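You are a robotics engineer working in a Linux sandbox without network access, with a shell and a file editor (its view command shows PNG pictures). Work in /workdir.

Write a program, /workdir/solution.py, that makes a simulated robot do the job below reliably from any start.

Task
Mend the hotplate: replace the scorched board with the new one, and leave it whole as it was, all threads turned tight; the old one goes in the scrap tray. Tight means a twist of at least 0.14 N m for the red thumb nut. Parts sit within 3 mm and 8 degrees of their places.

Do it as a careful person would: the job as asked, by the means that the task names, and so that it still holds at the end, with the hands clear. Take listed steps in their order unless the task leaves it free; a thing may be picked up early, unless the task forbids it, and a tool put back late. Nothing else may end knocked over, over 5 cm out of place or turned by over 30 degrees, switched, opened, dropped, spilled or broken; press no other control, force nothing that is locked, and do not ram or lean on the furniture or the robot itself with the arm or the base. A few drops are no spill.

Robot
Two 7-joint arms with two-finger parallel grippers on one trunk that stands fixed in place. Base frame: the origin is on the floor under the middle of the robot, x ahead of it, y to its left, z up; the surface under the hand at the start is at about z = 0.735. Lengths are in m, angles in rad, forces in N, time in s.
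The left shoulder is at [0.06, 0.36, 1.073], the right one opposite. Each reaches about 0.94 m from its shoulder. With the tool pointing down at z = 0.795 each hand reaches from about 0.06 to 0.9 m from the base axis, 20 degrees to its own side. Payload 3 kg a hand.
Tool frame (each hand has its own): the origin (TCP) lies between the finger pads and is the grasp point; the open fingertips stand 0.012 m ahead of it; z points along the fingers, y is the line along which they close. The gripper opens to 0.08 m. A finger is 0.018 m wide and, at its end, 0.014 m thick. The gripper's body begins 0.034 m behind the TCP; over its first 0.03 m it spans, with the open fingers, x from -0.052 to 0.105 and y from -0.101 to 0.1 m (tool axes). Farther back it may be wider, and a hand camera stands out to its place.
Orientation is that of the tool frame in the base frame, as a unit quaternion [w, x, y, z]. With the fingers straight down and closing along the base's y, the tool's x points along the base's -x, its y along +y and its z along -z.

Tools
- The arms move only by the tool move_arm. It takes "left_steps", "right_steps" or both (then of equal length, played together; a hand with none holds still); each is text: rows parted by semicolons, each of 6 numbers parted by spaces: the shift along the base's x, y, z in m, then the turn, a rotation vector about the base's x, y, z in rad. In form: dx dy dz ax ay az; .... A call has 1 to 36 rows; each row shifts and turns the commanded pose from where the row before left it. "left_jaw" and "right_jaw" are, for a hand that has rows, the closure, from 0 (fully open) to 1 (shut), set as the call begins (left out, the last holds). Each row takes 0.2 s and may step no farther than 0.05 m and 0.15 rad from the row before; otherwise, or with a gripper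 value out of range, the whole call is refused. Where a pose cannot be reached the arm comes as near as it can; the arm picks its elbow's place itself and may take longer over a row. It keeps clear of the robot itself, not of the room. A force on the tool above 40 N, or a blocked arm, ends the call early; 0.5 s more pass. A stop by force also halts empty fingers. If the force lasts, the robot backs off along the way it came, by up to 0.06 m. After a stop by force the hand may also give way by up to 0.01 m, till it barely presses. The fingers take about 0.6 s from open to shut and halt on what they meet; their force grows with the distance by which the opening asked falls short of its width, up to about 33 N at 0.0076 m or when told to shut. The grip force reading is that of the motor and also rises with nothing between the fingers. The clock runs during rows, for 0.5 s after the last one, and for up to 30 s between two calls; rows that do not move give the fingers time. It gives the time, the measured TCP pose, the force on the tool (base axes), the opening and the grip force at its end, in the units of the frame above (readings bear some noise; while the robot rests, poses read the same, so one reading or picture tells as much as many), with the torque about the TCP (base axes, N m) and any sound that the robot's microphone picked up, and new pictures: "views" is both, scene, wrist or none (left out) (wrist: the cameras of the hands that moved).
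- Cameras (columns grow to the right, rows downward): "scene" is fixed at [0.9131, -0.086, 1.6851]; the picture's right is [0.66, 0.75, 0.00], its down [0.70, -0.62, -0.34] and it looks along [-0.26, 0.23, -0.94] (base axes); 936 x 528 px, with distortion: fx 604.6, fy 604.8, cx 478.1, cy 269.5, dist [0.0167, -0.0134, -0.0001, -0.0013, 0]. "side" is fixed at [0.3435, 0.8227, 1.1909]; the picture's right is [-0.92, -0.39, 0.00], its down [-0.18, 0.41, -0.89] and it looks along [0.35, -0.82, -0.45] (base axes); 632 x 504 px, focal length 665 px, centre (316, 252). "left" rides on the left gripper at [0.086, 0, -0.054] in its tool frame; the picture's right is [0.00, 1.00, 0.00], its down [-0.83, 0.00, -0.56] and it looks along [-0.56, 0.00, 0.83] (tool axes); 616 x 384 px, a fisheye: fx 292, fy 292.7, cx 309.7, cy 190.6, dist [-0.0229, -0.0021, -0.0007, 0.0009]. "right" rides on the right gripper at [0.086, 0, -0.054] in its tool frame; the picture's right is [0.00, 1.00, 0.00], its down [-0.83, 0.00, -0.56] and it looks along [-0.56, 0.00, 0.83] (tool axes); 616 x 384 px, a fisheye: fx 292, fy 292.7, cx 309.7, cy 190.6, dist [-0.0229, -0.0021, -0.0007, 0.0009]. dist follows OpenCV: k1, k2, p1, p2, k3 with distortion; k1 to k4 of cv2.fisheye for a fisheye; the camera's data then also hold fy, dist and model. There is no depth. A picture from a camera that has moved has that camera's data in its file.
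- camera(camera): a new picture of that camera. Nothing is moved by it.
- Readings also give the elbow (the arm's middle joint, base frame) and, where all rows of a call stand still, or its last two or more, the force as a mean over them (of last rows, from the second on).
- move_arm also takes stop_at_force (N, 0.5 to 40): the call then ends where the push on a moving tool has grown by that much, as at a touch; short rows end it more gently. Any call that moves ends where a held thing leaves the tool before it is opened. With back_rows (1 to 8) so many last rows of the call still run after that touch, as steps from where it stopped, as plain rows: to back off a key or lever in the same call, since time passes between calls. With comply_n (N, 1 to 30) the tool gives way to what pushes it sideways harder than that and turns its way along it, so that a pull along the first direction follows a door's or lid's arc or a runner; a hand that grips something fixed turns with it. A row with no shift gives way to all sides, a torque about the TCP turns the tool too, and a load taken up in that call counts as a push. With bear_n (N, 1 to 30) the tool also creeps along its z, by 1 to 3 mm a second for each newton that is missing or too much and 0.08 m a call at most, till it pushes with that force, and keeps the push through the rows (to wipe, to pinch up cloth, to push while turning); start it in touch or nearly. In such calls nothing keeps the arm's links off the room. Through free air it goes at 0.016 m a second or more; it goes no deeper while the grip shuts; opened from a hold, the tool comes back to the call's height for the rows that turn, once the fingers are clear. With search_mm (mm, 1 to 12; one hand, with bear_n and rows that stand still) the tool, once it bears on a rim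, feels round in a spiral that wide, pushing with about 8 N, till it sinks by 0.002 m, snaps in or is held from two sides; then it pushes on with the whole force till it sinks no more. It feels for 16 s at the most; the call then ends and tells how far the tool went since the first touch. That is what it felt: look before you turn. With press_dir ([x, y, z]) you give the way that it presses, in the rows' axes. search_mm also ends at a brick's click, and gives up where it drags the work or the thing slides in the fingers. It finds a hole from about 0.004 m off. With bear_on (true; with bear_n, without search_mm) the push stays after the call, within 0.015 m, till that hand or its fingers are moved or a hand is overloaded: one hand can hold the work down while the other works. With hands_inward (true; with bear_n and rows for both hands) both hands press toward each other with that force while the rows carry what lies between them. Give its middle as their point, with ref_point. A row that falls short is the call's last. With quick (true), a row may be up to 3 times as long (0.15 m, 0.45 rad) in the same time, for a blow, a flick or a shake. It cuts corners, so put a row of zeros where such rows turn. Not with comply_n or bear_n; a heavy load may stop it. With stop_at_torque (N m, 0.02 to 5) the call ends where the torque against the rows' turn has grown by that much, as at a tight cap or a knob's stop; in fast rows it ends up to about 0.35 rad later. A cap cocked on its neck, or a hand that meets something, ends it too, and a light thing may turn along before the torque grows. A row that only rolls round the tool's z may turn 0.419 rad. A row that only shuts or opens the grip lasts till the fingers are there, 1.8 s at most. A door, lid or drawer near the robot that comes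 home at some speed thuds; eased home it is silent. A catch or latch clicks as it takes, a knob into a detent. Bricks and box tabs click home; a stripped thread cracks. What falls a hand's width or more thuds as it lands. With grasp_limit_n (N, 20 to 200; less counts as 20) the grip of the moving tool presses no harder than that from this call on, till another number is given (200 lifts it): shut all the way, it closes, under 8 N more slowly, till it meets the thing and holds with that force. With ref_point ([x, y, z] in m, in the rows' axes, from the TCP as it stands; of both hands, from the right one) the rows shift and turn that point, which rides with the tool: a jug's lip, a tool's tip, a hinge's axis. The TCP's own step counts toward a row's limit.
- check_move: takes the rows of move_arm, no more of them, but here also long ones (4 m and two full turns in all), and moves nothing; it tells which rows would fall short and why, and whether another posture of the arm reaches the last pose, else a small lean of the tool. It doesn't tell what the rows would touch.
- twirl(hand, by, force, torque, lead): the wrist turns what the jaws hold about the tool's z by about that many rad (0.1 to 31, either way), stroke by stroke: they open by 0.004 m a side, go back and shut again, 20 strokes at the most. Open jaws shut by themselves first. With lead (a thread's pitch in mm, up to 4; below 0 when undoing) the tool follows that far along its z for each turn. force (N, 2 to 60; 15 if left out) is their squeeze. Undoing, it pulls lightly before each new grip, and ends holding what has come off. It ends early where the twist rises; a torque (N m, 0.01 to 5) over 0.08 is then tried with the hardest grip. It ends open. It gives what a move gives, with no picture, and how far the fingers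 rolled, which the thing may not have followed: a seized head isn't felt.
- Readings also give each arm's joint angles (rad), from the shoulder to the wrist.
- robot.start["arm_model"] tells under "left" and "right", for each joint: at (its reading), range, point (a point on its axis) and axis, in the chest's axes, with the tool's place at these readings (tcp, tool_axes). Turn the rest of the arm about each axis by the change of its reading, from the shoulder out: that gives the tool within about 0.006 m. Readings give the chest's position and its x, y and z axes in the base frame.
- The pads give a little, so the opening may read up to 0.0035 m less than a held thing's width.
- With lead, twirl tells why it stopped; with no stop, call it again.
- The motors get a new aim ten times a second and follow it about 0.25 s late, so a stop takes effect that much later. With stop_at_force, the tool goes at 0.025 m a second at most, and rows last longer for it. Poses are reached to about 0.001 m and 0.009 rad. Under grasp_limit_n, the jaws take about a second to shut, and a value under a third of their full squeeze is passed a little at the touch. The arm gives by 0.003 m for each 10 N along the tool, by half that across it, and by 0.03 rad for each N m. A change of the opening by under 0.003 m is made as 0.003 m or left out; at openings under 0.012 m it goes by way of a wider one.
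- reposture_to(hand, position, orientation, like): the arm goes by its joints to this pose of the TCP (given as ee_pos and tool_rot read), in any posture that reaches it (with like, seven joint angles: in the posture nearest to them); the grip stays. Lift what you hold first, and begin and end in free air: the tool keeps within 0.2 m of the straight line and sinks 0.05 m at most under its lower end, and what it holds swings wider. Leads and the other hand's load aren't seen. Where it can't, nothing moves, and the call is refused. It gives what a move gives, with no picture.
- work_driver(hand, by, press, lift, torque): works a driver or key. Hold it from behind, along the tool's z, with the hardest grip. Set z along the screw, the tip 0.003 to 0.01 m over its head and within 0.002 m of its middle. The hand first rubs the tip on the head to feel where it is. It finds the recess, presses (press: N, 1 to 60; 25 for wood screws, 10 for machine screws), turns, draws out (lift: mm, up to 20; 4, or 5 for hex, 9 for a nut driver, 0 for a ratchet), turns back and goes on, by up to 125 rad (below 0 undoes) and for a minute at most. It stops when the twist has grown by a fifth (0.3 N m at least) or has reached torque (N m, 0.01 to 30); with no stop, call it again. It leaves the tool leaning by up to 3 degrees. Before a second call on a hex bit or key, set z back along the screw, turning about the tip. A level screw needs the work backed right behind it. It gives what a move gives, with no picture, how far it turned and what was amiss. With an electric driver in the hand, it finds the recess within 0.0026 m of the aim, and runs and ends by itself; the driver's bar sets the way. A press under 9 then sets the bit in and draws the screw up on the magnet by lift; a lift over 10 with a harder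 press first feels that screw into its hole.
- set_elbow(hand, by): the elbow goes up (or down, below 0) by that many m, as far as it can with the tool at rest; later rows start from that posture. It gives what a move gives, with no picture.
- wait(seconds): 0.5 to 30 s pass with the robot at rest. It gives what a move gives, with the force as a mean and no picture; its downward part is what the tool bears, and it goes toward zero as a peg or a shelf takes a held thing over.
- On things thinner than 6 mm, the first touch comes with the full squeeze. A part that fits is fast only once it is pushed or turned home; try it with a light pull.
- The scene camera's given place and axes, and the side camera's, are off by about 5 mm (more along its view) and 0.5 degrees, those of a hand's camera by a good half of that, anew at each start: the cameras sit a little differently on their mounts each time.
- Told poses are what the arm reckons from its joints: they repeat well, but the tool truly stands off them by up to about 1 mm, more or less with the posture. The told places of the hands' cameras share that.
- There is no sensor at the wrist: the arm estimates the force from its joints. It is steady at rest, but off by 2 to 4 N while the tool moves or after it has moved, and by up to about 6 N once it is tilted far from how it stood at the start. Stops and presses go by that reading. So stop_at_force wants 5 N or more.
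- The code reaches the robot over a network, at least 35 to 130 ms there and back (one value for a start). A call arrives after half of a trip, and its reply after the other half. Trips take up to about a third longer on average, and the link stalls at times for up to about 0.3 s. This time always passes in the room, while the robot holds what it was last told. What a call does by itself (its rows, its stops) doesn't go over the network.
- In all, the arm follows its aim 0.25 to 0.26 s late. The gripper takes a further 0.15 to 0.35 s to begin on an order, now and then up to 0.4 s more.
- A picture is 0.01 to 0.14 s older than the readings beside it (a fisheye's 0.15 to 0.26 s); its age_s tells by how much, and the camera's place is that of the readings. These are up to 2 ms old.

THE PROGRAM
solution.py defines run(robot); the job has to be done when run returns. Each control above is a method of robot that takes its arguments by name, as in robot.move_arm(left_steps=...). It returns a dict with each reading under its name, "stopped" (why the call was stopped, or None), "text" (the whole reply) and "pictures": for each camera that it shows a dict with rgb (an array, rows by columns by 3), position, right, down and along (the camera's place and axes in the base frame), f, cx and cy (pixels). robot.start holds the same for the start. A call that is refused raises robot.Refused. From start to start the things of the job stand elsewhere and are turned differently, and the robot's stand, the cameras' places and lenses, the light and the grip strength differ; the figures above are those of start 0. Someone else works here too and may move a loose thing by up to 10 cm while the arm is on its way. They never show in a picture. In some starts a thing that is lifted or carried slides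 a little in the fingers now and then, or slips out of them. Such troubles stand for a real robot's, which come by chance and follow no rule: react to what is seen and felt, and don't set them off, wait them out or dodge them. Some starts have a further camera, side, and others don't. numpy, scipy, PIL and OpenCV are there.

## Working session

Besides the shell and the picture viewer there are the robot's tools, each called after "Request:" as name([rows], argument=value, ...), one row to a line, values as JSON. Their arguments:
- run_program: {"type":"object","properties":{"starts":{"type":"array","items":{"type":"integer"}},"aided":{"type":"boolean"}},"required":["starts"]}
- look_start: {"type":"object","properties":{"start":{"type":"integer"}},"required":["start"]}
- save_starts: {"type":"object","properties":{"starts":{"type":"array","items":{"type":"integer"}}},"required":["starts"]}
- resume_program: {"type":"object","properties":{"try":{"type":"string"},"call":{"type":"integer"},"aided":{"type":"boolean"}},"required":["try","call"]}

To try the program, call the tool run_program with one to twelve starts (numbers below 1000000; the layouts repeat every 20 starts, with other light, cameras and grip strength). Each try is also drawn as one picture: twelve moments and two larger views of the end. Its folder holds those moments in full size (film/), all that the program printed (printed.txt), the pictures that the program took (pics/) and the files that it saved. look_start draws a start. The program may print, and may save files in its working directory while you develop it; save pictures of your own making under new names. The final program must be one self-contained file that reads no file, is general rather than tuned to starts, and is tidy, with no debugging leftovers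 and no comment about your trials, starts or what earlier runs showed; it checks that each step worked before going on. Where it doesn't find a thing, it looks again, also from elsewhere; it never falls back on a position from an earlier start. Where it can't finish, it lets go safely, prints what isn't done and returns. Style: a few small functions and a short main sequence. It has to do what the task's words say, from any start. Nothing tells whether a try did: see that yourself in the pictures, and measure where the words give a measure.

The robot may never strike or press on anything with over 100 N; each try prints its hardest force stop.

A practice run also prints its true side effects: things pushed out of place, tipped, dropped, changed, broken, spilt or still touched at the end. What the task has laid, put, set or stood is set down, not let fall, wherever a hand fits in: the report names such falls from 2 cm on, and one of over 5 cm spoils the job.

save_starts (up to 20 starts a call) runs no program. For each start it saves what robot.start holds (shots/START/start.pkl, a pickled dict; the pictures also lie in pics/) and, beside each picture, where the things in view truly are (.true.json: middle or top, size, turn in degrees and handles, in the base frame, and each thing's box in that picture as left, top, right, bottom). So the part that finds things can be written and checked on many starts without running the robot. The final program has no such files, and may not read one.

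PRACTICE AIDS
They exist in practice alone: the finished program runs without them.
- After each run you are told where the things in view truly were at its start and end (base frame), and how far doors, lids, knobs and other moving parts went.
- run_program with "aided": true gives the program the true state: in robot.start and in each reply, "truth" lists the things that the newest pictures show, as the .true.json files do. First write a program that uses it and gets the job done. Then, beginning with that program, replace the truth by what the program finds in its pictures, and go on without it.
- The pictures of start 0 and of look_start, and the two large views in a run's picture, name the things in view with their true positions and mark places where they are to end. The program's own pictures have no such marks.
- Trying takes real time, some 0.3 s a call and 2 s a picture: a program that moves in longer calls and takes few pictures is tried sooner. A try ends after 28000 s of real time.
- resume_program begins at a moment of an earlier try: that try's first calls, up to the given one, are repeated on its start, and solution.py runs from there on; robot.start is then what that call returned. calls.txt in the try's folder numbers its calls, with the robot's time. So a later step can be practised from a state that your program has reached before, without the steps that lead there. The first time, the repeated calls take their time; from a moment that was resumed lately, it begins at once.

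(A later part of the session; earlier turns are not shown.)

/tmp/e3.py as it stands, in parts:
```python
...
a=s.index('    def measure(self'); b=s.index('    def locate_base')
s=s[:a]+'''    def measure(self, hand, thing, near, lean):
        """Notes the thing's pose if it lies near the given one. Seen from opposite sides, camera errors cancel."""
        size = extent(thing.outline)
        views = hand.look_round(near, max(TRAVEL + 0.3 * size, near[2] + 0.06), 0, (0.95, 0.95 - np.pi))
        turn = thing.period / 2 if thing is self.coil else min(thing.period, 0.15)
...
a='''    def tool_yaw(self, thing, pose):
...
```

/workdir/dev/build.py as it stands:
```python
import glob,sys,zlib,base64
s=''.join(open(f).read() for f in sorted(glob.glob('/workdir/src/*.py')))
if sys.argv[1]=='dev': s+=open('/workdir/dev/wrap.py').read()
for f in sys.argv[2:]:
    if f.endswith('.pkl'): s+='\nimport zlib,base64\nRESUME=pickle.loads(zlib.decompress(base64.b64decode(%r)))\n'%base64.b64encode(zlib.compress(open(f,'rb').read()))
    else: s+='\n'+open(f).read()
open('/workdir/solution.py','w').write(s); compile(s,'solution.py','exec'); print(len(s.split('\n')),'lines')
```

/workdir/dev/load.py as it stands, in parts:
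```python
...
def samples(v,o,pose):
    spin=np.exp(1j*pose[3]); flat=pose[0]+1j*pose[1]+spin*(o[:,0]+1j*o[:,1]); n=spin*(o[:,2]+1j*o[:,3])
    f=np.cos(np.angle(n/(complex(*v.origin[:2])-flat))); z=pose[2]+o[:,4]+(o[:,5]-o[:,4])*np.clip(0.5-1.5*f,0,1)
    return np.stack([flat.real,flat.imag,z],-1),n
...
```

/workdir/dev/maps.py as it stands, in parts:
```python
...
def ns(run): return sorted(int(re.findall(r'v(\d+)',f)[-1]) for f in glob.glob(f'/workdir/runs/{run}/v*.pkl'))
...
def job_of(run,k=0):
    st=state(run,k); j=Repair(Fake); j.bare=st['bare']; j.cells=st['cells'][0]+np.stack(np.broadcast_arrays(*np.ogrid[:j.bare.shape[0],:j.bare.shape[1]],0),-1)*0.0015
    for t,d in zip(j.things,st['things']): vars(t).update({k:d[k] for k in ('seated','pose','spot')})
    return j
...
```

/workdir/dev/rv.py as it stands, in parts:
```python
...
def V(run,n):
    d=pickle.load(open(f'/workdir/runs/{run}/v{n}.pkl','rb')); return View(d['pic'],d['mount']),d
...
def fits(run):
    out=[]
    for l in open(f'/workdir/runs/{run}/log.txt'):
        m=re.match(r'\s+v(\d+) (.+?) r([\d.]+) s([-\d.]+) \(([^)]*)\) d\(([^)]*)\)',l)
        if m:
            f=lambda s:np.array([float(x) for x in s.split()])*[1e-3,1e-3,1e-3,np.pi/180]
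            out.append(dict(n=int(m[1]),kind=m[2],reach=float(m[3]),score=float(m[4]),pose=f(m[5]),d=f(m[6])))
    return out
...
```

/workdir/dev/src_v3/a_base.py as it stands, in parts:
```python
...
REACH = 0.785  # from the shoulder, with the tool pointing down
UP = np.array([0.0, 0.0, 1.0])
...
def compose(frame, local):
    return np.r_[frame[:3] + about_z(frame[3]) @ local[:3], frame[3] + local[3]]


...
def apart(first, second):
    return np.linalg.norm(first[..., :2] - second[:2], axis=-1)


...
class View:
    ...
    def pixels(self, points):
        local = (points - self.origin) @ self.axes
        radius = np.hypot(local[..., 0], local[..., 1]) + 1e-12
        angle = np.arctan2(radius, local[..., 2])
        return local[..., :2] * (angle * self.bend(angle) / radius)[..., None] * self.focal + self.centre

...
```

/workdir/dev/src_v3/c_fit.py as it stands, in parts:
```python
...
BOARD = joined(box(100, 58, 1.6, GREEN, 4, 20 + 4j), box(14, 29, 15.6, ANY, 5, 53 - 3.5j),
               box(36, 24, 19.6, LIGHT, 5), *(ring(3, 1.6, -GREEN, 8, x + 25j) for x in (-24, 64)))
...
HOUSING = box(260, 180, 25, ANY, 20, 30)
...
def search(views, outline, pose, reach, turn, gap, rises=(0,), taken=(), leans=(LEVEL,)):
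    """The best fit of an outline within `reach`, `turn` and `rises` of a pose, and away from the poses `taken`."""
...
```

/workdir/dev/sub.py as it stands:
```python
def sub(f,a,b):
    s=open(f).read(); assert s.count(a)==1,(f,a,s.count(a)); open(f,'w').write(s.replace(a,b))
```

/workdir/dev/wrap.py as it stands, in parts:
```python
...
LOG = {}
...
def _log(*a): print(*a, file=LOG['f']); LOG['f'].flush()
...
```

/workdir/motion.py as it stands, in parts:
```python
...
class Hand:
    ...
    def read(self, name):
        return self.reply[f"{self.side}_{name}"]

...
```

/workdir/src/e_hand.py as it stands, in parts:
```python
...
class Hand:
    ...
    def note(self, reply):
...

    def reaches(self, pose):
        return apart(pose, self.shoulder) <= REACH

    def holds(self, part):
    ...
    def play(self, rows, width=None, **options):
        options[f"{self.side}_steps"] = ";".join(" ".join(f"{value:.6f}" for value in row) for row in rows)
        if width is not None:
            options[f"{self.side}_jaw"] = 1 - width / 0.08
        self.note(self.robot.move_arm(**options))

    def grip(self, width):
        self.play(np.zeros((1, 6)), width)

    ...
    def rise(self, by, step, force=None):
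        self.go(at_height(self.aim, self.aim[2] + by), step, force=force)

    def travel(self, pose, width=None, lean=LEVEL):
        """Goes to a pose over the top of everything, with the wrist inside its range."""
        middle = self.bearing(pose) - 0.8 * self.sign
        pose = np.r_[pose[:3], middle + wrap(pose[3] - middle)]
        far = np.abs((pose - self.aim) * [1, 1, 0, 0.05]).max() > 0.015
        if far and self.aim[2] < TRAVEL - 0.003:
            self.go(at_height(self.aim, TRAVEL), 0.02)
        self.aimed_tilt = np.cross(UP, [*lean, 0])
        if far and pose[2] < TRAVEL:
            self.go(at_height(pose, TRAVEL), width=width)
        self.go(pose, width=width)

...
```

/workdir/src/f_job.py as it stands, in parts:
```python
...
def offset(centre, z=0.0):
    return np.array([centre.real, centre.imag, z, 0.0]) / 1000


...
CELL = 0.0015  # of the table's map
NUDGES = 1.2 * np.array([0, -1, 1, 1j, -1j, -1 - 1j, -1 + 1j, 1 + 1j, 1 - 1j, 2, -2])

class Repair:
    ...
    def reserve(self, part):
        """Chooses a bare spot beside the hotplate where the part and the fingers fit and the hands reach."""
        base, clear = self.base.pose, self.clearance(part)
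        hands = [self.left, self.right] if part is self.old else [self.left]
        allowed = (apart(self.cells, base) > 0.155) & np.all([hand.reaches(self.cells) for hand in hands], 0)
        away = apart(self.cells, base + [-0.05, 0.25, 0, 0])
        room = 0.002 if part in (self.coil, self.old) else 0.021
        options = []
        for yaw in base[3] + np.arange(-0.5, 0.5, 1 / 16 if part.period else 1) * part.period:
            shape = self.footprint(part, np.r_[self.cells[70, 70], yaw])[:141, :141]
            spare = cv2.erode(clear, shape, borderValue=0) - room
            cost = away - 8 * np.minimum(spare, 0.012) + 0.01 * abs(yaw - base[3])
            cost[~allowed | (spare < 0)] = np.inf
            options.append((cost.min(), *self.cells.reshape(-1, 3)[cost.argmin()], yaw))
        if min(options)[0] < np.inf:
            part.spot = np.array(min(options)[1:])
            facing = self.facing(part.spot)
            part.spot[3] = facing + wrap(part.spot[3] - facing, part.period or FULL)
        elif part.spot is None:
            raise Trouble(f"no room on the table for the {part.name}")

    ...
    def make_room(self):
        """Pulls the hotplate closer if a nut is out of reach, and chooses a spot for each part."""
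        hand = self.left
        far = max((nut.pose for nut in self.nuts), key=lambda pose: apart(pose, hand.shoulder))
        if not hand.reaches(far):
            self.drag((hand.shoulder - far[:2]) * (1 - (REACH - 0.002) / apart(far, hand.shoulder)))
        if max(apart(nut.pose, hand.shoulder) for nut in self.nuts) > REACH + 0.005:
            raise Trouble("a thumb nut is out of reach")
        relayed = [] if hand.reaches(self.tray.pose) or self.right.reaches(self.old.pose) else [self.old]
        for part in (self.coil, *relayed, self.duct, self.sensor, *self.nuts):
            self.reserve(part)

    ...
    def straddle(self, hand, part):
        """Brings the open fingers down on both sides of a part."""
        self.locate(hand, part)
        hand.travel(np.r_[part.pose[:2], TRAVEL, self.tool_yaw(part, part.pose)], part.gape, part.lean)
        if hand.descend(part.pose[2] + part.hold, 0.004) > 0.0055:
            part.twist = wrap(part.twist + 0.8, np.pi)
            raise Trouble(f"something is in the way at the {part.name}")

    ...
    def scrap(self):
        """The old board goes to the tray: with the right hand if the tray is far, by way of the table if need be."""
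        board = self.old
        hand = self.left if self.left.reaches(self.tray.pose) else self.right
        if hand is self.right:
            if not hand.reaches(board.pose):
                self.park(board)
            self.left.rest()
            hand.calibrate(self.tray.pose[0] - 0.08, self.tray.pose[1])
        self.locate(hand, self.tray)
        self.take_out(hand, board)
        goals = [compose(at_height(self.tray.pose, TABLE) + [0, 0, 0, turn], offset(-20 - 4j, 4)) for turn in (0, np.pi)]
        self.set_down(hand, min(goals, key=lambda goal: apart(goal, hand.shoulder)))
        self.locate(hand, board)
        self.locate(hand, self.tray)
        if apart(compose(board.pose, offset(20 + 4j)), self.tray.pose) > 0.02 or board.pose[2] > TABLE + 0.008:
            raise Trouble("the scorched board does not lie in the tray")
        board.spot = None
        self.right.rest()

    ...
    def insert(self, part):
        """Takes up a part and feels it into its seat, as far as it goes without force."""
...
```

View /workdir/dev/a.png

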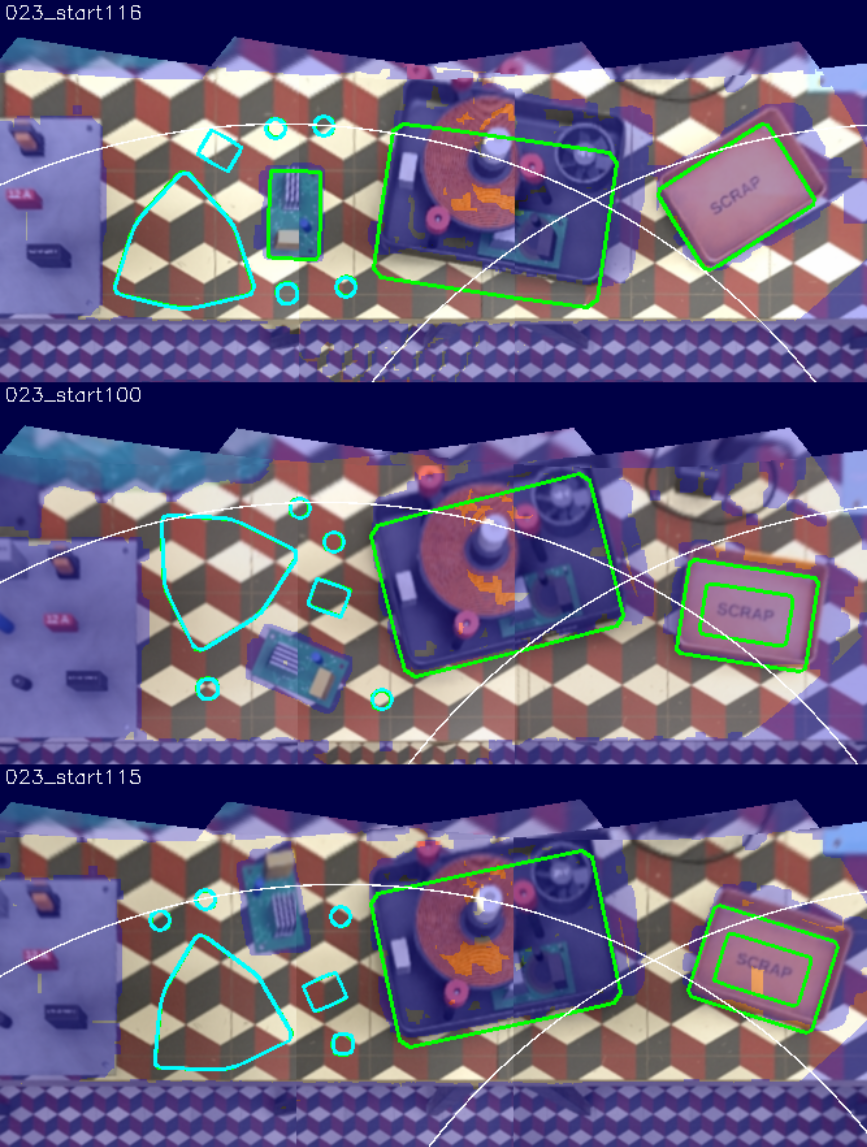

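```bash
cd /workdir && cat > /tmp/e5.py <<'EOF'
import sys; sys.path.insert(0,'dev')
from sub import sub
J='src/f_job.py'; H='src/e_hand.py'
sub(H,'''    def reaches(self, pose):
        return apart(pose, self.shoulder) <= REACH
''','''    def reaches(self, pose, stretch=0.0):
        return apart(pose, self.shoulder) <= REACH + stretch
''')
sub(H,'''        """Goes to a pose over the top of everything, with the wrist inside its range."""''','''        """Goes to a pose over the top of everything, with the wrist inside its range. Far out, the tool leans."""''')
sub(H,'''        self.aimed_tilt = np.cross(UP, [*lean, 0])
''','''        beyond = np.clip(apart(pose, self.shoulder) - REACH - 0.008, 0, 0.07)
        self.aimed_tilt = np.cross(UP, [*(lean + 7 * beyond * (self.shoulder - pose[:2])), 0])
''')
sub(J,'''        elif part.spot is None:
''','''        elif part is self.old:
            part.spot = compose(base, CORNER)
        elif part.spot is None:
''')
sub(J,'''NUDGES =''','''CORNER = offset(122 - 80j, 25) + [0, 0, 0, np.pi / 4]  # a board laid across the housing's nearest right corner
NUDGES =''')
sub(J,'''        if max(apart(nut.pose, hand.shoulder) for nut in self.nuts) > REACH + 0.005:
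''','''        if not all(hand.reaches(nut.pose, 0.005) for nut in self.nuts):
''')
sub(J,'''            if not hand.reaches(board.pose):
''','''            if not hand.reaches(board.pose, 0.012):
''')
EOF
python3 /tmp/e5.py; python3 - <<'EOF'
import numpy as np
c=np.array([122,-80])+np.array([[1,-1],[1,1]])/2**.5@[20,4]; print('board centre',c)
EOF
cat > /tmp/t5.py <<'EOF'
exec(open('/workdir/dev/maps.py').read())
run='023_start115'; j=job_of(run,9); n=ns(run)
k=[f for f in fits(run)]
L=[l for l in open(f'/workdir/runs/{run}/log.txt')]
i=[i for i,l in enumerate(L) if l.startswith('== put_in new')][0]; m=re.search(r'v(\d+),(\d+) hotplate.*?\((.*?)\)',''.join(L[i:i+3])); base=np.array(m[3].split(),float)*[1e-3,1e-3,1e-3,np.pi/180]
ims=[]
for q in (m[1],m[2]):
    v,d=V(run,int(q)); im=(255*(v.picture['rgb']/255)**.7).astype(np.uint8).copy()
    for o,p,c in ((HOUSING,base,(255,255,0)),(BOARD,compose(base,CORNER),(0,255,255))):
        for u in v.pixels(samples(v,o,p)[0]): cv2.circle(im,tuple(u.astype(int)),1,c,-1)
    ims.append(im)
cv2.imwrite('/workdir/dev/a.png',np.hstack(ims)[...,::-1])
EOF
python3 /tmp/t5.py
```

```text
board centre [133.3137085  -63.02943725]
```

View /workdir/dev/a.png

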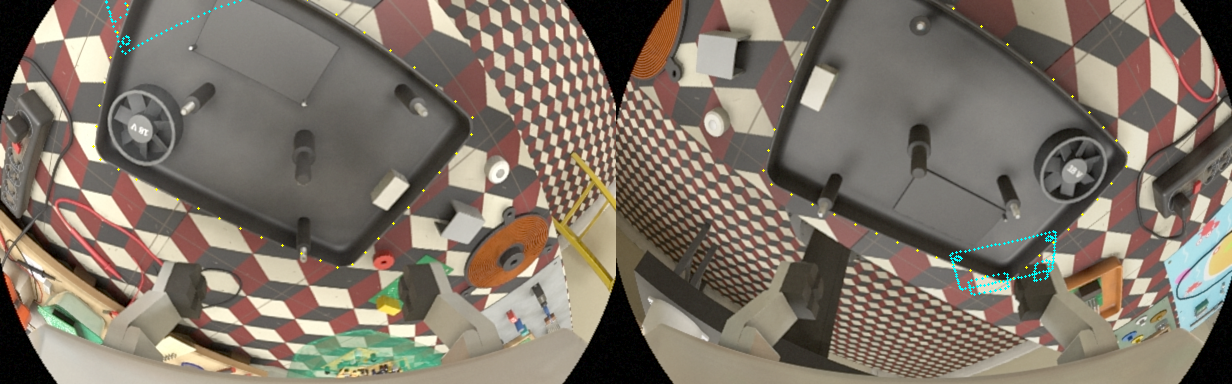

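```bash
cd /workdir && sed -i 's/offset(122 - 80j, 25)/offset(125 - 83j, 25)/' src/f_job.py && cat > dev/x_tight.py <<'EOF'
# forces the corner relay; measures each nut's tightness at the end
_res = Repair.reserve
def reserve(self, part):
    bare = self.bare
    if part is self.old: self.bare = bare & False
    try: _res(self, part)
    finally: self.bare = bare
Repair.reserve = reserve
_rest = Repair.rest
def rest(self):
    h = self.left
    for nut in self.nuts:
        if not nut.seated or LOG.get('measured'): continue
        self.straddle(h, nut); h.grip(0); h.note(h.robot.wait(seconds=0.5)); m0 = h.reply['left_moment'][2]; y0 = h.pose[3]; out = []
        for _ in range(7):
            h.play([[0, 0, 0, 0, 0, -0.02]] + [[0] * 6] * 3); out.append(f"{np.degrees(y0 - h.pose[3]):.1f}:{h.reply['left_moment'][2] - m0:.2f}")
        _log('TIGHT', nut.name, f'm0 {m0:.2f}', *out)
        h.aim = h.pose; h.grip(nut.gape); h.rise(0.03, 0.01)
    LOG['measured'] = 1
    _rest(self)
Repair.rest = rest
EOF
python3 dev/build.py dev dev/x_tight.py
```

```text
903 lines
```

Request:
run_program(starts=[120,135,136,123,125,132,133,134,137,138,139,156], aided=true)

```text
start 120: the program ran to its end; ended at 1985 s after 745 calls; force stops 0; side effects: none; picture: runs/024_start120/film.png
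truly, at the start (base frame, m): hotplate middle [0.765, 0.15, 0.766], turned -76.0 degrees; new board middle [0.654, 0.382, 0.745], turned -113.0 degrees; air duct middle [0.717, 0.128, 0.756], turned -76.0 degrees; heating coil middle [0.76, 0.168, 0.78], turned -76.0 degrees; heat sensor middle [0.757, 0.18, 0.796], turned -76.0 degrees; red thumb nut middle [0.777, 0.1, 0.784], turned -76.0 degrees; red thumb nut middle [0.816, 0.237, 0.784], turned -76.0 degrees; red thumb nut middle [0.679, 0.202, 0.784], turned -76.0 degrees; scorched board middle [0.726, 0.11, 0.753], turned -76.0 degrees; scrap top [0.715, -0.131, 0.739], turned -98.0 degrees; scrap tray middle [0.715, -0.131, 0.746], turned -98.0 degrees; soldering gun plug middle [0.868, -0.075, 0.773], turned -99.0 degrees; timer knob middle [0.665, -0.426, 0.747], turned -90.0 degrees; power strip switch middle [0.899, -0.08, 0.765], turned to 12.0 degrees (shut -12.0, open 12.0); black box capacitor middle [0.635, 0.62, 0.751], turned -90.0 degrees; white gear middle [0.745, -0.425, 0.745], turned -90.0 degrees
truly, at the end (base frame, m): hotplate middle [0.761, 0.156, 0.766], turned -77.0 degrees; new board middle [0.722, 0.115, 0.753], turned -77.0 degrees; air duct middle [0.713, 0.133, 0.756], turned -78.0 degrees; heating coil middle [0.758, 0.174, 0.78], turned -77.0 degrees; heat sensor middle [0.754, 0.185, 0.796], turned -77.0 degrees; red thumb nut middle [0.773, 0.105, 0.784], turned -131.0 degrees; red thumb nut middle [0.814, 0.241, 0.784], turned -125.0 degrees; red thumb nut middle [0.676, 0.209, 0.784], turned 79.0 degrees; scorched board middle [0.715, -0.13, 0.749], turned 82.0 degrees; scrap top [0.715, -0.131, 0.739], turned -98.0 degrees; contact block middle [0.632, -0.495,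 0.753], turned -90.0 degrees; timer knob middle [0.665, -0.426, 0.747], turned -90.0 degrees; switch cam middle [0.64, -0.558, 0.742], turned -90.0 degrees; blue gear middle [0.7, -0.488, 0.745], turned -90.0 degrees; yellow gear middle [0.708, -0.558, 0.745], turned -90.0 degrees; white gear middle [0.745, -0.425, 0.745], turned -90.0 degrees
truly, parts that move: power strip switch turns from -12 (shut) to 12 (open) degrees: 12 at the start, 12 to 12 on the way, 12 at the end; long nose pliers handle turns from 0 (shut) to 32 (open) degrees: 0 at the start, 0 to 0 on the way, 0 at the end; red clip jaw turns from 0 (shut) to 28 (open) degrees: -0 at the start, -0 to -0 on the way, -0 at the end

start 135: the program ran to its end; ended at 2046 s after 773 calls; force stops 0; side effects: none; picture: runs/024_start135/film.png
truly, at the start (base frame, m): hotplate middle [0.775, 0.182, 0.766], turned -79.0 degrees; new board middle [0.82, 0.439, 0.745], turned 9.0 degrees; air duct middle [0.726, 0.162, 0.756], turned -79.0 degrees; heating coil middle [0.772, 0.2, 0.78], turned -79.0 degrees; heat sensor middle [0.77, 0.211, 0.796], turned -79.0 degrees; red thumb nut middle [0.785, 0.131, 0.784], turned -79.0 degrees; red thumb nut middle [0.831, 0.265, 0.784], turned -79.0 degrees; red thumb nut middle [0.692, 0.238, 0.784], turned -79.0 degrees; scorched board middle [0.734, 0.143, 0.753], turned -79.0 degrees; scrap top [0.749, -0.125, 0.739], turned -107.0 degrees; scrap tray middle [0.749, -0.125, 0.746], turned -107.0 degrees; timer knob middle [0.715, -0.376, 0.747], turned -90.0 degrees; white gear middle [0.795, -0.375, 0.745], turned -90.0 degrees; contact block middle [0.682, -0.445, 0.753], turned -90.0 degrees; soldering gun plug middle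 [0.918, -0.024, 0.773], turned -99.0 degrees; blue gear middle [0.75, -0.438, 0.745], turned -90.0 degrees
truly, at the end (base frame, m): hotplate middle [0.766, 0.183, 0.766], turned -78.0 degrees; new board middle [0.726, 0.143, 0.753], turned -77.0 degrees; air duct middle [0.719, 0.161, 0.756], turned -78.0 degrees; heating coil middle [0.763, 0.201, 0.78], turned -77.0 degrees; heat sensor middle [0.76, 0.213, 0.796], turned -75.0 degrees; red thumb nut middle [0.778, 0.133, 0.784], turned -130.0 degrees; red thumb nut middle [0.82, 0.268, 0.784], turned -138.0 degrees; red thumb nut middle [0.682, 0.237, 0.784], turned 100.0 degrees; scorched board middle [0.749, -0.125, 0.749], turned 73.0 degrees; scrap top [0.749, -0.125, 0.739], turned -107.0 degrees; contact block middle [0.682, -0.445, 0.753], turned -90.0 degrees; switch cam middle [0.69, -0.508, 0.742], turned -90.0 degrees; timer knob middle [0.715, -0.376, 0.747], turned -90.0 degrees; blue gear middle [0.75, -0.438, 0.745], turned -90.0 degrees; black box capacitor middle [0.685, 0.67, 0.751], turned -90.0 degrees; yellow gear middle [0.758, -0.508, 0.745], turned -90.0 degrees
truly, parts that move: power strip switch turns from -12 (shut) to 12 (open) degrees: 12 at the start, 12 to 12 on the way, 12 at the end; red clip jaw turns from 0 (shut) to 28 (open) degrees: -0 at the start, -0 to -0 on the way, -0 at the end

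start 136: the program ran to its end; ended at 2031 s after 751 calls; force stops 0; side effects: none; picture: runs/024_start136/film.png
truly, at the start (base frame, m): hotplate middle [0.763, 0.105, 0.766], turned -100.0 degrees; new board middle [0.741, 0.347, 0.745], turned 178.0 degrees; air duct middle [0.71, 0.104, 0.756], turned -100.0 degrees; heating coil middle [0.766, 0.123, 0.78], turned -100.0 degrees; heat sensor middle [0.768, 0.135, 0.796], turned -100.0 degrees; red thumb nut middle [0.754, 0.054, 0.784], turned -100.0 degrees; red thumb nut middle [0.845, 0.163, 0.784], turned -100.0 degrees; red thumb nut middle [0.705, 0.187, 0.784], turned -100.0 degrees; scorched board middle [0.71, 0.083, 0.753], turned -100.0 degrees; scrap top [0.759, -0.161, 0.739], turned -58.0 degrees; scrap tray middle [0.759, -0.161, 0.746], turned -58.0 degrees; timer knob middle [0.715, -0.426, 0.747], turned -90.0 degrees; contact block middle [0.682, -0.495, 0.753], turned -90.0 degrees; white gear middle [0.795, -0.425, 0.745], turned -90.0 degrees; blue gear middle [0.75, -0.488, 0.745], turned -90.0 degrees; soldering gun plug middle [0.918, -0.074, 0.773], turned -99.0 degrees
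truly, at the end (base frame, m): hotplate middle [0.753, 0.107, 0.766], turned -99.0 degrees; new board middle [0.701, 0.084, 0.753], turned -99.0 degrees; air duct middle [0.7, 0.105, 0.756], turned -98.0 degrees; heating coil middle [0.755, 0.126, 0.78], turned -99.0 degrees; heat sensor middle [0.757, 0.137, 0.796], turned -97.0 degrees; red thumb nut middle [0.745, 0.056, 0.784], turned 69.0 degrees; red thumb nut middle [0.834, 0.166, 0.784], turned 63.0 degrees; red thumb nut middle [0.694, 0.188, 0.784], turned 97.0 degrees; scorched board middle [0.759, -0.161, 0.749], turned -58.0 degrees; scrap top [0.759, -0.161, 0.739], turned -58.0 degrees; contact block middle [0.682, -0.495, 0.753], turned -90.0 degrees; switch cam middle [0.69, -0.558, 0.742], turned -90.0 degrees; timer knob middle [0.715, -0.426, 0.747], turned -90.0 degrees; black box capacitor middle [0.685, 0.62, 0.751], turned -90.0 degrees; blue gear middle [0.75, -0.488, 0.745], turned -90.0 degrees
truly, parts that move: power strip switch turns from -12 (shut) to 12 (open) degrees: 12 at the start, 12 to 12 on the way, 12 at the end; long nose pliers handle turns from 0 (shut) to 32 (open) degrees: 0 at the start, 0 to 0 on the way, 0 at the end

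start 123: the program ran to its end; ended at 2053 s after 776 calls; force stops 0; side effects: none; picture: runs/024_start123/film.png
truly, at the start (base frame, m): hotplate middle [0.655, 0.046, 0.766], turned -82.0 degrees; new board middle [0.634, 0.245, 0.745], turned -163.0 degrees; air duct middle [0.605, 0.028, 0.756], turned -82.0 degrees; heating coil middle [0.652, 0.064, 0.78], turned -82.0 degrees; heat sensor middle [0.65, 0.075, 0.796], turned -82.0 degrees; red thumb nut middle [0.662, -0.006, 0.784], turned -82.0 degrees; red thumb nut middle [0.715, 0.126, 0.784], turned -82.0 degrees; red thumb nut middle [0.574, 0.105, 0.784], turned -82.0 degrees; scorched board middle [0.612, 0.009, 0.753], turned -82.0 degrees; scrap top [0.618, -0.226, 0.739], turned -105.0 degrees; scrap tray middle [0.618, -0.226, 0.746], turned -105.0 degrees; black box capacitor middle [0.585, 0.57, 0.751], turned -90.0 degrees; soldering gun plug middle [0.818, -0.124, 0.773], turned -99.0 degrees; timer knob middle [0.615, -0.476, 0.747], turned -90.0 degrees
truly, at the end (base frame, m): hotplate middle [0.64, 0.05, 0.766], turned -80.0 degrees; new board middle [0.598, 0.014, 0.753], turned -80.0 degrees; air duct middle [0.591, 0.032, 0.756], turned -80.0 degrees; heating coil middle [0.636, 0.069, 0.78], turned -80.0 degrees; heat sensor middle [0.635, 0.08, 0.796], turned -61.0 degrees; red thumb nut middle [0.648, -0.001, 0.784], turned -139.0 degrees; red thumb nut middle [0.698, 0.132, 0.784], turned -124.0 degrees; red thumb nut middle [0.558, 0.109, 0.784], turned 70.0 degrees; scorched board middle [0.619, -0.226, 0.749], turned 75.0 degrees; scrap top [0.618, -0.226, 0.739], turned -105.0 degrees; contact block middle [0.582, -0.545, 0.753], turned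 -90.0 degrees; timer knob middle [0.615, -0.476, 0.747], turned -90.0 degrees; black box capacitor middle [0.585, 0.57, 0.751], turned -90.0 degrees; switch cam middle [0.59, -0.608, 0.742], turned -90.0 degrees; round buzzer middle [0.585, 0.645, 0.745], turned -90.0 degrees; blue gear middle [0.65, -0.538, 0.745], turned -90.0 degrees
truly, parts that move: power strip switch turns from -12 (shut) to 12 (open) degrees: 12 at the start, 12 to 12 on the way, 12 at the end

start 125: the program ran to its end; ended at 1874 s after 691 calls; force stops 0; side effects: none; picture: runs/024_start125/film.png
truly, at the start (base frame, m): hotplate middle [0.674, 0.166, 0.766], turned -87.0 degrees; new board middle [0.646, 0.372, 0.745], turned -179.0 degrees; air duct middle [0.623, 0.153, 0.756], turned -87.0 degrees; heating coil middle [0.673, 0.185, 0.78], turned -87.0 degrees; heat sensor middle [0.673, 0.196, 0.796], turned -87.0 degrees; red thumb nut middle [0.678, 0.114, 0.784], turned -87.0 degrees; red thumb nut middle [0.741, 0.241, 0.784], turned -87.0 degrees; red thumb nut middle [0.599, 0.233, 0.784], turned -87.0 degrees; scorched board middle [0.628, 0.133, 0.753], turned -87.0 degrees; scrap top [0.619, -0.131, 0.739], turned -93.0 degrees; scrap tray middle [0.619, -0.131, 0.746], turned -93.0 degrees; soldering gun plug middle [0.768, -0.075, 0.773], turned -99.0 degrees; power strip switch middle [0.799, -0.08, 0.765], turned to 12.0 degrees (shut -12.0, open 12.0); black box capacitor middle [0.535, 0.62, 0.751], turned -90.0 degrees; timer knob middle [0.565, -0.426, 0.747], turned -90.0 degrees; soldering gun cord middle [0.829, -0.071, 0.758]
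truly, at the end (base frame, m): hotplate middle [0.66, 0.168, 0.766], turned -86.0 degrees; new board middle [0.614, 0.135, 0.753], turned -87.0 degrees; air duct middle [0.609, 0.155, 0.756], turned -86.0 degrees; heating coil middle [0.659, 0.187, 0.78], turned -86.0 degrees; heat sensor middle [0.658, 0.198, 0.796], turned -84.0 degrees; red thumb nut middle [0.663, 0.116, 0.784], turned 73.0 degrees; red thumb nut middle [0.726, 0.243, 0.784], turned 100.0 degrees; red thumb nut middle [0.585, 0.234, 0.784], turned 113.0 degrees; scorched board middle [0.619, -0.131, 0.749], turned -93.0 degrees; scrap top [0.619, -0.131, 0.739], turned -93.0 degrees; contact block middle [0.532, -0.495, 0.753], turned -90.0 degrees; timer knob middle [0.565, -0.426, 0.747], turned -90.0 degrees; switch cam middle [0.54, -0.558, 0.742], turned -90.0 degrees; blue gear middle [0.6, -0.488, 0.745], turned -90.0 degrees; black box capacitor middle [0.535, 0.62, 0.751], turned -90.0 degrees; yellow gear middle [0.608, -0.558, 0.745], turned -90.0 degrees
truly, parts that move: power strip switch turns from -12 (shut) to 12 (open) degrees: 12 at the start, 12 to 12 on the way, 12 at the end; long nose pliers handle turns from 0 (shut) to 32 (open) degrees: 0 at the start, 0 to 0 on the way, 0 at the end; red clip jaw turns from 0 (shut) to 28 (open) degrees: -0 at the start, -0 to -0 on the way, -0 at the end

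start 132: the program ran to its end; ended at 1897 s after 711 calls; force stops 0; side effects: none; picture: runs/024_start132/film.png
truly, at the start (base frame, m): hotplate middle [0.597, 0.019, 0.766], turned -95.0 degrees; new board middle [0.63, 0.254, 0.745], turned 18.0 degrees; air duct middle [0.544, 0.013, 0.756], turned -95.0 degrees; heating coil middle [0.598, 0.038, 0.78], turned -95.0 degrees; heat sensor middle [0.599, 0.049, 0.796], turned -95.0 degrees; red thumb nut middle [0.592, -0.033, 0.784], turned -95.0 degrees; red thumb nut middle [0.673, 0.084, 0.784], turned -95.0 degrees; red thumb nut middle [0.531, 0.095, 0.784], turned -95.0 degrees; scorched board middle [0.546, -0.007, 0.753], turned -95.0 degrees; scrap top [0.636, -0.299, 0.739], turned -80.0 degrees; scrap tray middle [0.636, -0.299, 0.746], turned -80.0 degrees; soldering gun plug middle [0.768, -0.174, 0.773], turned -99.0 degrees; power strip switch middle [0.8, -0.18, 0.765], turned to 12.0 degrees (shut -12.0, open 12.0); soldering gun cord middle [0.829, -0.171, 0.758]; power strip middle [0.847, -0.187, 0.748], turned -99.0 degrees; timer knob middle [0.565, -0.526, 0.747], turned -90.0 degrees
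truly, at the end (base frame, m): hotplate middle [0.582, 0.029, 0.766], turned -95.0 degrees; new board middle [0.532, 0.003, 0.753], turned -95.0 degrees; air duct middle [0.53, 0.021, 0.756], turned -95.0 degrees; heating coil middle [0.583, 0.047, 0.78], turned -95.0 degrees; heat sensor middle [0.585, 0.059, 0.796], turned -92.0 degrees; red thumb nut middle [0.578, -0.023, 0.784], turned -142.0 degrees; red thumb nut middle [0.659, 0.094, 0.784], turned 89.0 degrees; red thumb nut middle [0.517, 0.106, 0.784], turned 78.0 degrees; scorched board middle [0.637, -0.3, 0.749], turned -80.0 degrees; scrap top [0.636, -0.299, 0.739], turned -80.0 degrees; black box capacitor middle [0.535, 0.52, 0.751], turned -90.0 degrees; timer knob middle [0.565, -0.526, 0.747], turned -90.0 degrees; contact block middle [0.532, -0.595, 0.753], turned -90.0 degrees; round buzzer middle [0.535, 0.595, 0.745], turned -90.0 degrees; fuse carrier middle [0.6, 0.55, 0.747], turned -90.0 degrees; blue gear middle [0.6, -0.588, 0.745], turned -90.0 degrees
truly, parts that move: power strip switch turns from -12 (shut) to 12 (open) degrees: 12 at the start, 12 to 12 on the way, 12 at the end

start 133: the program ran to its end; ended at 1980 s after 712 calls; force stops 0; side effects: none; picture: runs/024_start133/film.png
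truly, at the start (base frame, m): hotplate middle [0.702, -0.016, 0.766], turned -95.0 degrees; new board middle [0.766, 0.256, 0.745], turned 59.0 degrees; air duct middle [0.649, -0.021, 0.756], turned -95.0 degrees; heating coil middle [0.703, 0.003, 0.78], turned -95.0 degrees; heat sensor middle [0.704, 0.014, 0.796], turned -95.0 degrees; red thumb nut middle [0.697, -0.068, 0.784], turned -95.0 degrees; red thumb nut middle [0.779, 0.049, 0.784], turned -95.0 degrees; red thumb nut middle [0.637, 0.061, 0.784], turned -95.0 degrees; scorched board middle [0.651, -0.041, 0.753], turned -95.0 degrees; scrap top [0.713, -0.296, 0.739], turned -121.0 degrees; scrap tray middle [0.713, -0.296, 0.746], turned -121.0 degrees; black box capacitor middle [0.635, 0.52, 0.751], turned -90.0 degrees
truly, at the end (base frame, m): hotplate middle [0.696, -0.011, 0.766], turned -95.0 degrees; new board middle [0.646, -0.037, 0.753], turned -95.0 degrees; air duct middle [0.644, -0.017, 0.756], turned -95.0 degrees; heating coil middle [0.698, 0.008, 0.78], turned -95.0 degrees; heat sensor middle [0.699, 0.019, 0.796], turned -93.0 degrees; red thumb nut middle [0.692, -0.063, 0.784], turned -150.0 degrees; red thumb nut middle [0.773, 0.054, 0.784], turned -132.0 degrees; red thumb nut middle [0.631, 0.065, 0.784], turned 88.0 degrees; scorched board middle [0.713, -0.296, 0.749], turned 59.0 degrees; scrap top [0.713, -0.296, 0.739], turned -121.0 degrees; black box capacitor middle [0.635, 0.52, 0.751], turned -90.0 degrees; contact block middle [0.632, -0.595, 0.753], turned -90.0 degrees; timer knob middle [0.665, -0.526, 0.747], turned -90.0 degrees; round buzzer middle [0.635, 0.595, 0.745], turned -90.0 degrees; fuse carrier middle [0.7, 0.55, 0.747], turned -90.0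 degrees; switch cam middle [0.64, -0.658, 0.742], turned -90.0 degrees
truly, parts that move: power strip switch turns from -12 (shut) to 12 (open) degrees: 12 at the start, 12 to 12 on the way, 12 at the end

start 134: the program ran to its end; ended at 1996 s after 723 calls; force stops 0; side effects: none; picture: runs/024_start134/film.png
truly, at the start (base frame, m): hotplate middle [0.746, 0.247, 0.766], turned -93.0 degrees; new board middle [0.709, 0.483, 0.745], turned 58.0 degrees; air duct middle [0.693, 0.24, 0.756], turned -93.0 degrees; heating coil middle [0.747, 0.266, 0.78], turned -93.0 degrees; heat sensor middle [0.748, 0.277, 0.796], turned -93.0 degrees; red thumb nut middle [0.743, 0.195, 0.784], turned -93.0 degrees; red thumb nut middle [0.821, 0.314, 0.784], turned -93.0 degrees; red thumb nut middle [0.679, 0.322, 0.784], turned -93.0 degrees; scorched board middle [0.696, 0.22, 0.753], turned -93.0 degrees; scrap top [0.719, -0.045, 0.739], turned -61.0 degrees; scrap tray middle [0.719, -0.045, 0.746], turned -61.0 degrees; timer knob middle [0.665, -0.326, 0.747], turned -90.0 degrees; soldering gun plug middle [0.868, 0.026, 0.773], turned -99.0 degrees; contact block middle [0.632, -0.395, 0.753], turned -90.0 degrees
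truly, at the end (base frame, m): hotplate middle [0.732, 0.249, 0.766], turned -93.0 degrees; new board middle [0.683, 0.221, 0.753], turned -93.0 degrees; air duct middle [0.68, 0.242, 0.756], turned -93.0 degrees; heating coil middle [0.733, 0.268, 0.78], turned -93.0 degrees; heat sensor middle [0.733, 0.279, 0.796], turned -91.0 degrees; red thumb nut middle [0.73, 0.197, 0.784], turned 93.0 degrees; red thumb nut middle [0.806, 0.317, 0.784], turned 92.0 degrees; red thumb nut middle [0.664, 0.324, 0.784], turned 130.0 degrees; scorched board middle [0.718, -0.045, 0.749], turned -61.0 degrees; scrap top [0.719, -0.045, 0.739], turned -61.0 degrees; contact block middle [0.632, -0.395, 0.753], turned -90.0 degrees; switch cam middle [0.64, -0.458, 0.742], turned -90.0 degrees; timer knob middle [0.665, -0.326, 0.747], turned -90.0 degrees; blue gear middle [0.7, -0.388, 0.745], turned -90.0 degrees; yellow gear middle [0.708, -0.458, 0.745], turned -90.0 degrees; black box capacitor middle [0.635, 0.72, 0.751], turned -90.0 degrees
truly, parts that move: power strip switch turns from -12 (shut) to 12 (open) degrees: 12 at the start, 12 to 12 on the way, 12 at the end; red clip jaw turns from 0 (shut) to 28 (open) degrees: -0 at the start, -0 to -0 on the way, -0 at the end

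start 137: the program ran to its end; ended at 1909 s after 692 calls; force stops 0; side effects: none; picture: runs/024_start137/film.png
truly, at the start (base frame, m): hotplate middle [0.633, 0.112, 0.766], turned -92.0 degrees; new board middle [0.591, 0.349, 0.745], turned -82.0 degrees; air duct middle [0.581, 0.104, 0.756], turned -92.0 degrees; heating coil middle [0.633, 0.13, 0.78], turned -92.0 degrees; heat sensor middle [0.634, 0.142, 0.796], turned -92.0 degrees; red thumb nut middle [0.631, 0.06, 0.784], turned -92.0 degrees; red thumb nut middle [0.706, 0.181, 0.784], turned -92.0 degrees; red thumb nut middle [0.564, 0.185, 0.784], turned -92.0 degrees; scorched board middle [0.584, 0.083, 0.753], turned -92.0 degrees; scrap top [0.586, -0.169, 0.739], turned -118.0 degrees; scrap tray middle [0.586, -0.169, 0.746], turned -118.0 degrees; soldering gun plug middle [0.768, -0.075, 0.773], turned -99.0 degrees; power strip switch middle [0.799, -0.08, 0.765], turned to 12.0 degrees (shut -12.0, open 12.0); soldering gun cord middle [0.829, -0.071, 0.758]; power strip middle [0.847, -0.087, 0.748], turned -99.0 degrees; white gear middle [0.645, -0.425, 0.745], turned -90.0 degrees
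truly, at the end (base frame, m): hotplate middle [0.618, 0.117, 0.766], turned -91.0 degrees; new board middle [0.57, 0.088, 0.753], turned -91.0 degrees; air duct middle [0.567, 0.108, 0.756], turned -91.0 degrees; heating coil middle [0.618, 0.136, 0.78], turned -91.0 degrees; heat sensor middle [0.619, 0.147, 0.796], turned -89.0 degrees; red thumb nut middle [0.617, 0.065, 0.784], turned 75.0 degrees; red thumb nut middle [0.691, 0.187, 0.784], turned 95.0 degrees; red thumb nut middle [0.549, 0.19, 0.784], turned 101.0 degrees; scorched board middle [0.586, -0.17, 0.749], turned -119.0 degrees; scrap top [0.586, -0.169, 0.739], turned -119.0 degrees; contact block middle [0.532, -0.495, 0.753], turned -90.0 degrees; timer knob middle [0.565, -0.426, 0.747], turned -90.0 degrees; switch cam middle [0.54, -0.558, 0.742], turned -90.0 degrees; blue gear middle [0.6, -0.488, 0.745], turned -90.0 degrees; black box capacitor middle [0.535, 0.62, 0.751], turned -90.0 degrees; yellow gear middle [0.608, -0.558, 0.745], turned -90.0 degrees
truly, parts that move: power strip switch turns from -12 (shut) to 12 (open) degrees: 12 at the start, 12 to 12 on the way, 12 at the end; red clip jaw turns from 0 (shut) to 28 (open) degrees: -0 at the start, -0 to -0 on the way, -0 at the end

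start 138: the program ran to its end; ended at 1863 s after 711 calls; force stops 0; side effects: none; picture: runs/024_start138/film.png
truly, at the start (base frame, m): hotplate middle [0.618, 0.026, 0.766], turned -93.0 degrees; new board middle [0.635, 0.33, 0.745], turned 143.0 degrees; air duct middle [0.566, 0.018, 0.756], turned -93.0 degrees; heating coil middle [0.619, 0.044, 0.78], turned -93.0 degrees; heat sensor middle [0.62, 0.056, 0.796], turned -93.0 degrees; red thumb nut middle [0.616, -0.026, 0.784], turned -93.0 degrees; red thumb nut middle [0.693, 0.093, 0.784], turned -93.0 degrees; red thumb nut middle [0.551, 0.1, 0.784], turned -93.0 degrees; scorched board middle [0.569, -0.002, 0.753], turned -93.0 degrees; scrap top [0.6, -0.241, 0.739], turned -100.0 degrees; scrap tray middle [0.6, -0.241, 0.746], turned -100.0 degrees; soldering gun plug middle [0.768, -0.124, 0.773], turned -99.0 degrees; white gear middle [0.645, -0.475, 0.745], turned -90.0 degrees; timer knob middle [0.565, -0.476, 0.747], turned -90.0 degrees; power strip switch middle [0.8, -0.13, 0.765], turned to 12.0 degrees (shut -12.0, open 12.0); soldering gun cord middle [0.829, -0.121, 0.758]
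truly, at the end (base frame, m): hotplate middle [0.609, 0.033, 0.766], turned -93.0 degrees; new board middle [0.559, 0.006, 0.753], turned -93.0 degrees; air duct middle [0.557, 0.027, 0.756], turned -93.0 degrees; heating coil middle [0.61, 0.052, 0.78], turned -93.0 degrees; heat sensor middle [0.611, 0.063, 0.796], turned -92.0 degrees; red thumb nut middle [0.606, -0.019, 0.784], turned -125.0 degrees; red thumb nut middle [0.684, 0.1, 0.784], turned 66.0 degrees; red thumb nut middle [0.542, 0.108, 0.784], turned 74.0 degrees; scorched board middle [0.601, -0.242, 0.749], turned 80.0 degrees; scrap top [0.6, -0.241, 0.739], turned -100.0 degrees; contact block middle [0.532, -0.545, 0.753], turned -90.0 degrees; timer knob middle [0.565, -0.476, 0.747], turned -90.0 degrees; black box capacitor middle [0.535, 0.57, 0.751], turned -90.0 degrees; switch cam middle [0.54, -0.608, 0.742], turned -90.0 degrees; blue gear middle [0.6, -0.538, 0.745], turned -90.0 degrees; round buzzer middle [0.535, 0.645, 0.745], turned -90.0 degrees
truly, parts that move: power strip switch turns from -12 (shut) to 12 (open) degrees: 12 at the start, 12 to 12 on the way, 12 at the end

start 139: the program ran to its end; ended at 1868 s after 692 calls; force stops 0; side effects: none; picture: runs/024_start139/film.png
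truly, at the start (base frame, m): hotplate middle [0.632, 0.183, 0.766], turned -88.0 degrees; new board middle [0.703, 0.443, 0.745], turned -44.0 degrees; air duct middle [0.58, 0.172, 0.756], turned -88.0 degrees; heating coil middle [0.631, 0.202, 0.78], turned -88.0 degrees; heat sensor middle [0.631, 0.213, 0.796], turned -88.0 degrees; red thumb nut middle [0.634, 0.131, 0.784], turned -88.0 degrees; red thumb nut middle [0.7, 0.257, 0.784], turned -88.0 degrees; red thumb nut middle [0.558, 0.252, 0.784], turned -88.0 degrees; scorched board middle [0.585, 0.152, 0.753], turned -88.0 degrees; scrap top [0.649, -0.071, 0.739], turned -111.0 degrees; scrap tray middle [0.649, -0.071, 0.746], turned -111.0 degrees
truly, at the end (base frame, m): hotplate middle [0.62, 0.188, 0.766], turned -89.0 degrees; new board middle [0.572, 0.157, 0.753], turned -89.0 degrees; air duct middle [0.567, 0.175, 0.756], turned -89.0 degrees; heating coil middle [0.62, 0.206, 0.78], turned -88.0 degrees; heat sensor middle [0.619, 0.218, 0.796], turned -86.0 degrees; red thumb nut middle [0.621, 0.136, 0.784], turned 94.0 degrees; red thumb nut middle [0.689, 0.261, 0.784], turned 108.0 degrees; red thumb nut middle [0.547, 0.257, 0.784], turned 130.0 degrees; scorched board middle [0.648, -0.072, 0.749], turned -110.0 degrees; scrap top [0.649, -0.071, 0.739], turned -111.0 degrees; contact block middle [0.582, -0.395, 0.753], turned -90.0 degrees; switch cam middle [0.59, -0.458, 0.742], turned -90.0 degrees; timer knob middle [0.615, -0.326, 0.747], turned -90.0 degrees; blue gear middle [0.65, -0.388, 0.745], turned -90.0 degrees; yellow gear middle [0.658, -0.458, 0.745], turned -90.0 degrees; black box capacitor middle [0.585, 0.72, 0.751], turned -90.0 degrees
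truly, parts that move: power strip switch turns from -12 (shut) to 12 (open) degrees: 12 at the start, 12 to 12 on the way, 12 at the end

start 156: the program ran to its end; ended at 1994 s after 769 calls; force stops 0; side effects: none; picture: runs/024_start156/film.png
truly, at the start (base frame, m): hotplate middle [0.763, 0.105, 0.766], turned -100.0 degrees; new board middle [0.742, 0.347, 0.745], turned 178.0 degrees; air duct middle [0.71, 0.104, 0.756], turned -100.0 degrees; heating coil middle [0.766, 0.123, 0.78], turned -100.0 degrees; heat sensor middle [0.768, 0.134, 0.796], turned -100.0 degrees; red thumb nut middle [0.754, 0.054, 0.784], turned -100.0 degrees; red thumb nut middle [0.845, 0.163, 0.784], turned -100.0 degrees; red thumb nut middle [0.705, 0.187, 0.784], turned -100.0 degrees; scorched board middle [0.71, 0.083, 0.753], turned -100.0 degrees; scrap top [0.759, -0.161, 0.739], turned -58.0 degrees; scrap tray middle [0.759, -0.161, 0.746], turned -58.0 degrees; timer knob middle [0.715, -0.426, 0.747], turned -90.0 degrees; white gear middle [0.795, -0.425, 0.745], turned -90.0 degrees; contact block middle [0.682, -0.495, 0.753], turned -90.0 degrees; soldering gun plug middle [0.918, -0.075, 0.773], turned -99.0 degrees; blue gear middle [0.75, -0.488, 0.745], turned -90.0 degrees
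truly, at the end (base frame, m): hotplate middle [0.759, 0.11, 0.766], turned -99.0 degrees; new board middle [0.707, 0.087, 0.753], turned -100.0 degrees; air duct middle [0.706, 0.107, 0.756], turned -98.0 degrees; heating coil middle [0.761, 0.128, 0.78], turned -99.0 degrees; heat sensor middle [0.763, 0.139, 0.796], turned -98.0 degrees; red thumb nut middle [0.751, 0.058, 0.784], turned 66.0 degrees; red thumb nut middle [0.84, 0.169, 0.784], turned 65.0 degrees; red thumb nut middle [0.7, 0.191, 0.784], turned 95.0 degrees; scorched board middle [0.759, -0.161, 0.749], turned -58.0 degrees; scrap top [0.759, -0.161, 0.739], turned -58.0 degrees; contact block middle [0.682, -0.495, 0.753], turned -90.0 degrees; switch cam middle [0.69, -0.558, 0.742], turned -90.0 degrees; timer knob middle [0.715, -0.426, 0.747], turned -90.0 degrees; black box capacitor middle [0.685, 0.62, 0.751], turned -90.0 degrees; blue gear middle [0.75, -0.488, 0.745], turned -90.0 degrees
truly, parts that move: power strip switch turns from -12 (shut) to 12 (open) degrees: 12 at the start, 12 to 12 on the way, 12 at the end; long nose pliers handle turns from 0 (shut) to 32 (open) degrees: 0 at the start, 0 to 0 on the way, 0 at the end
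```

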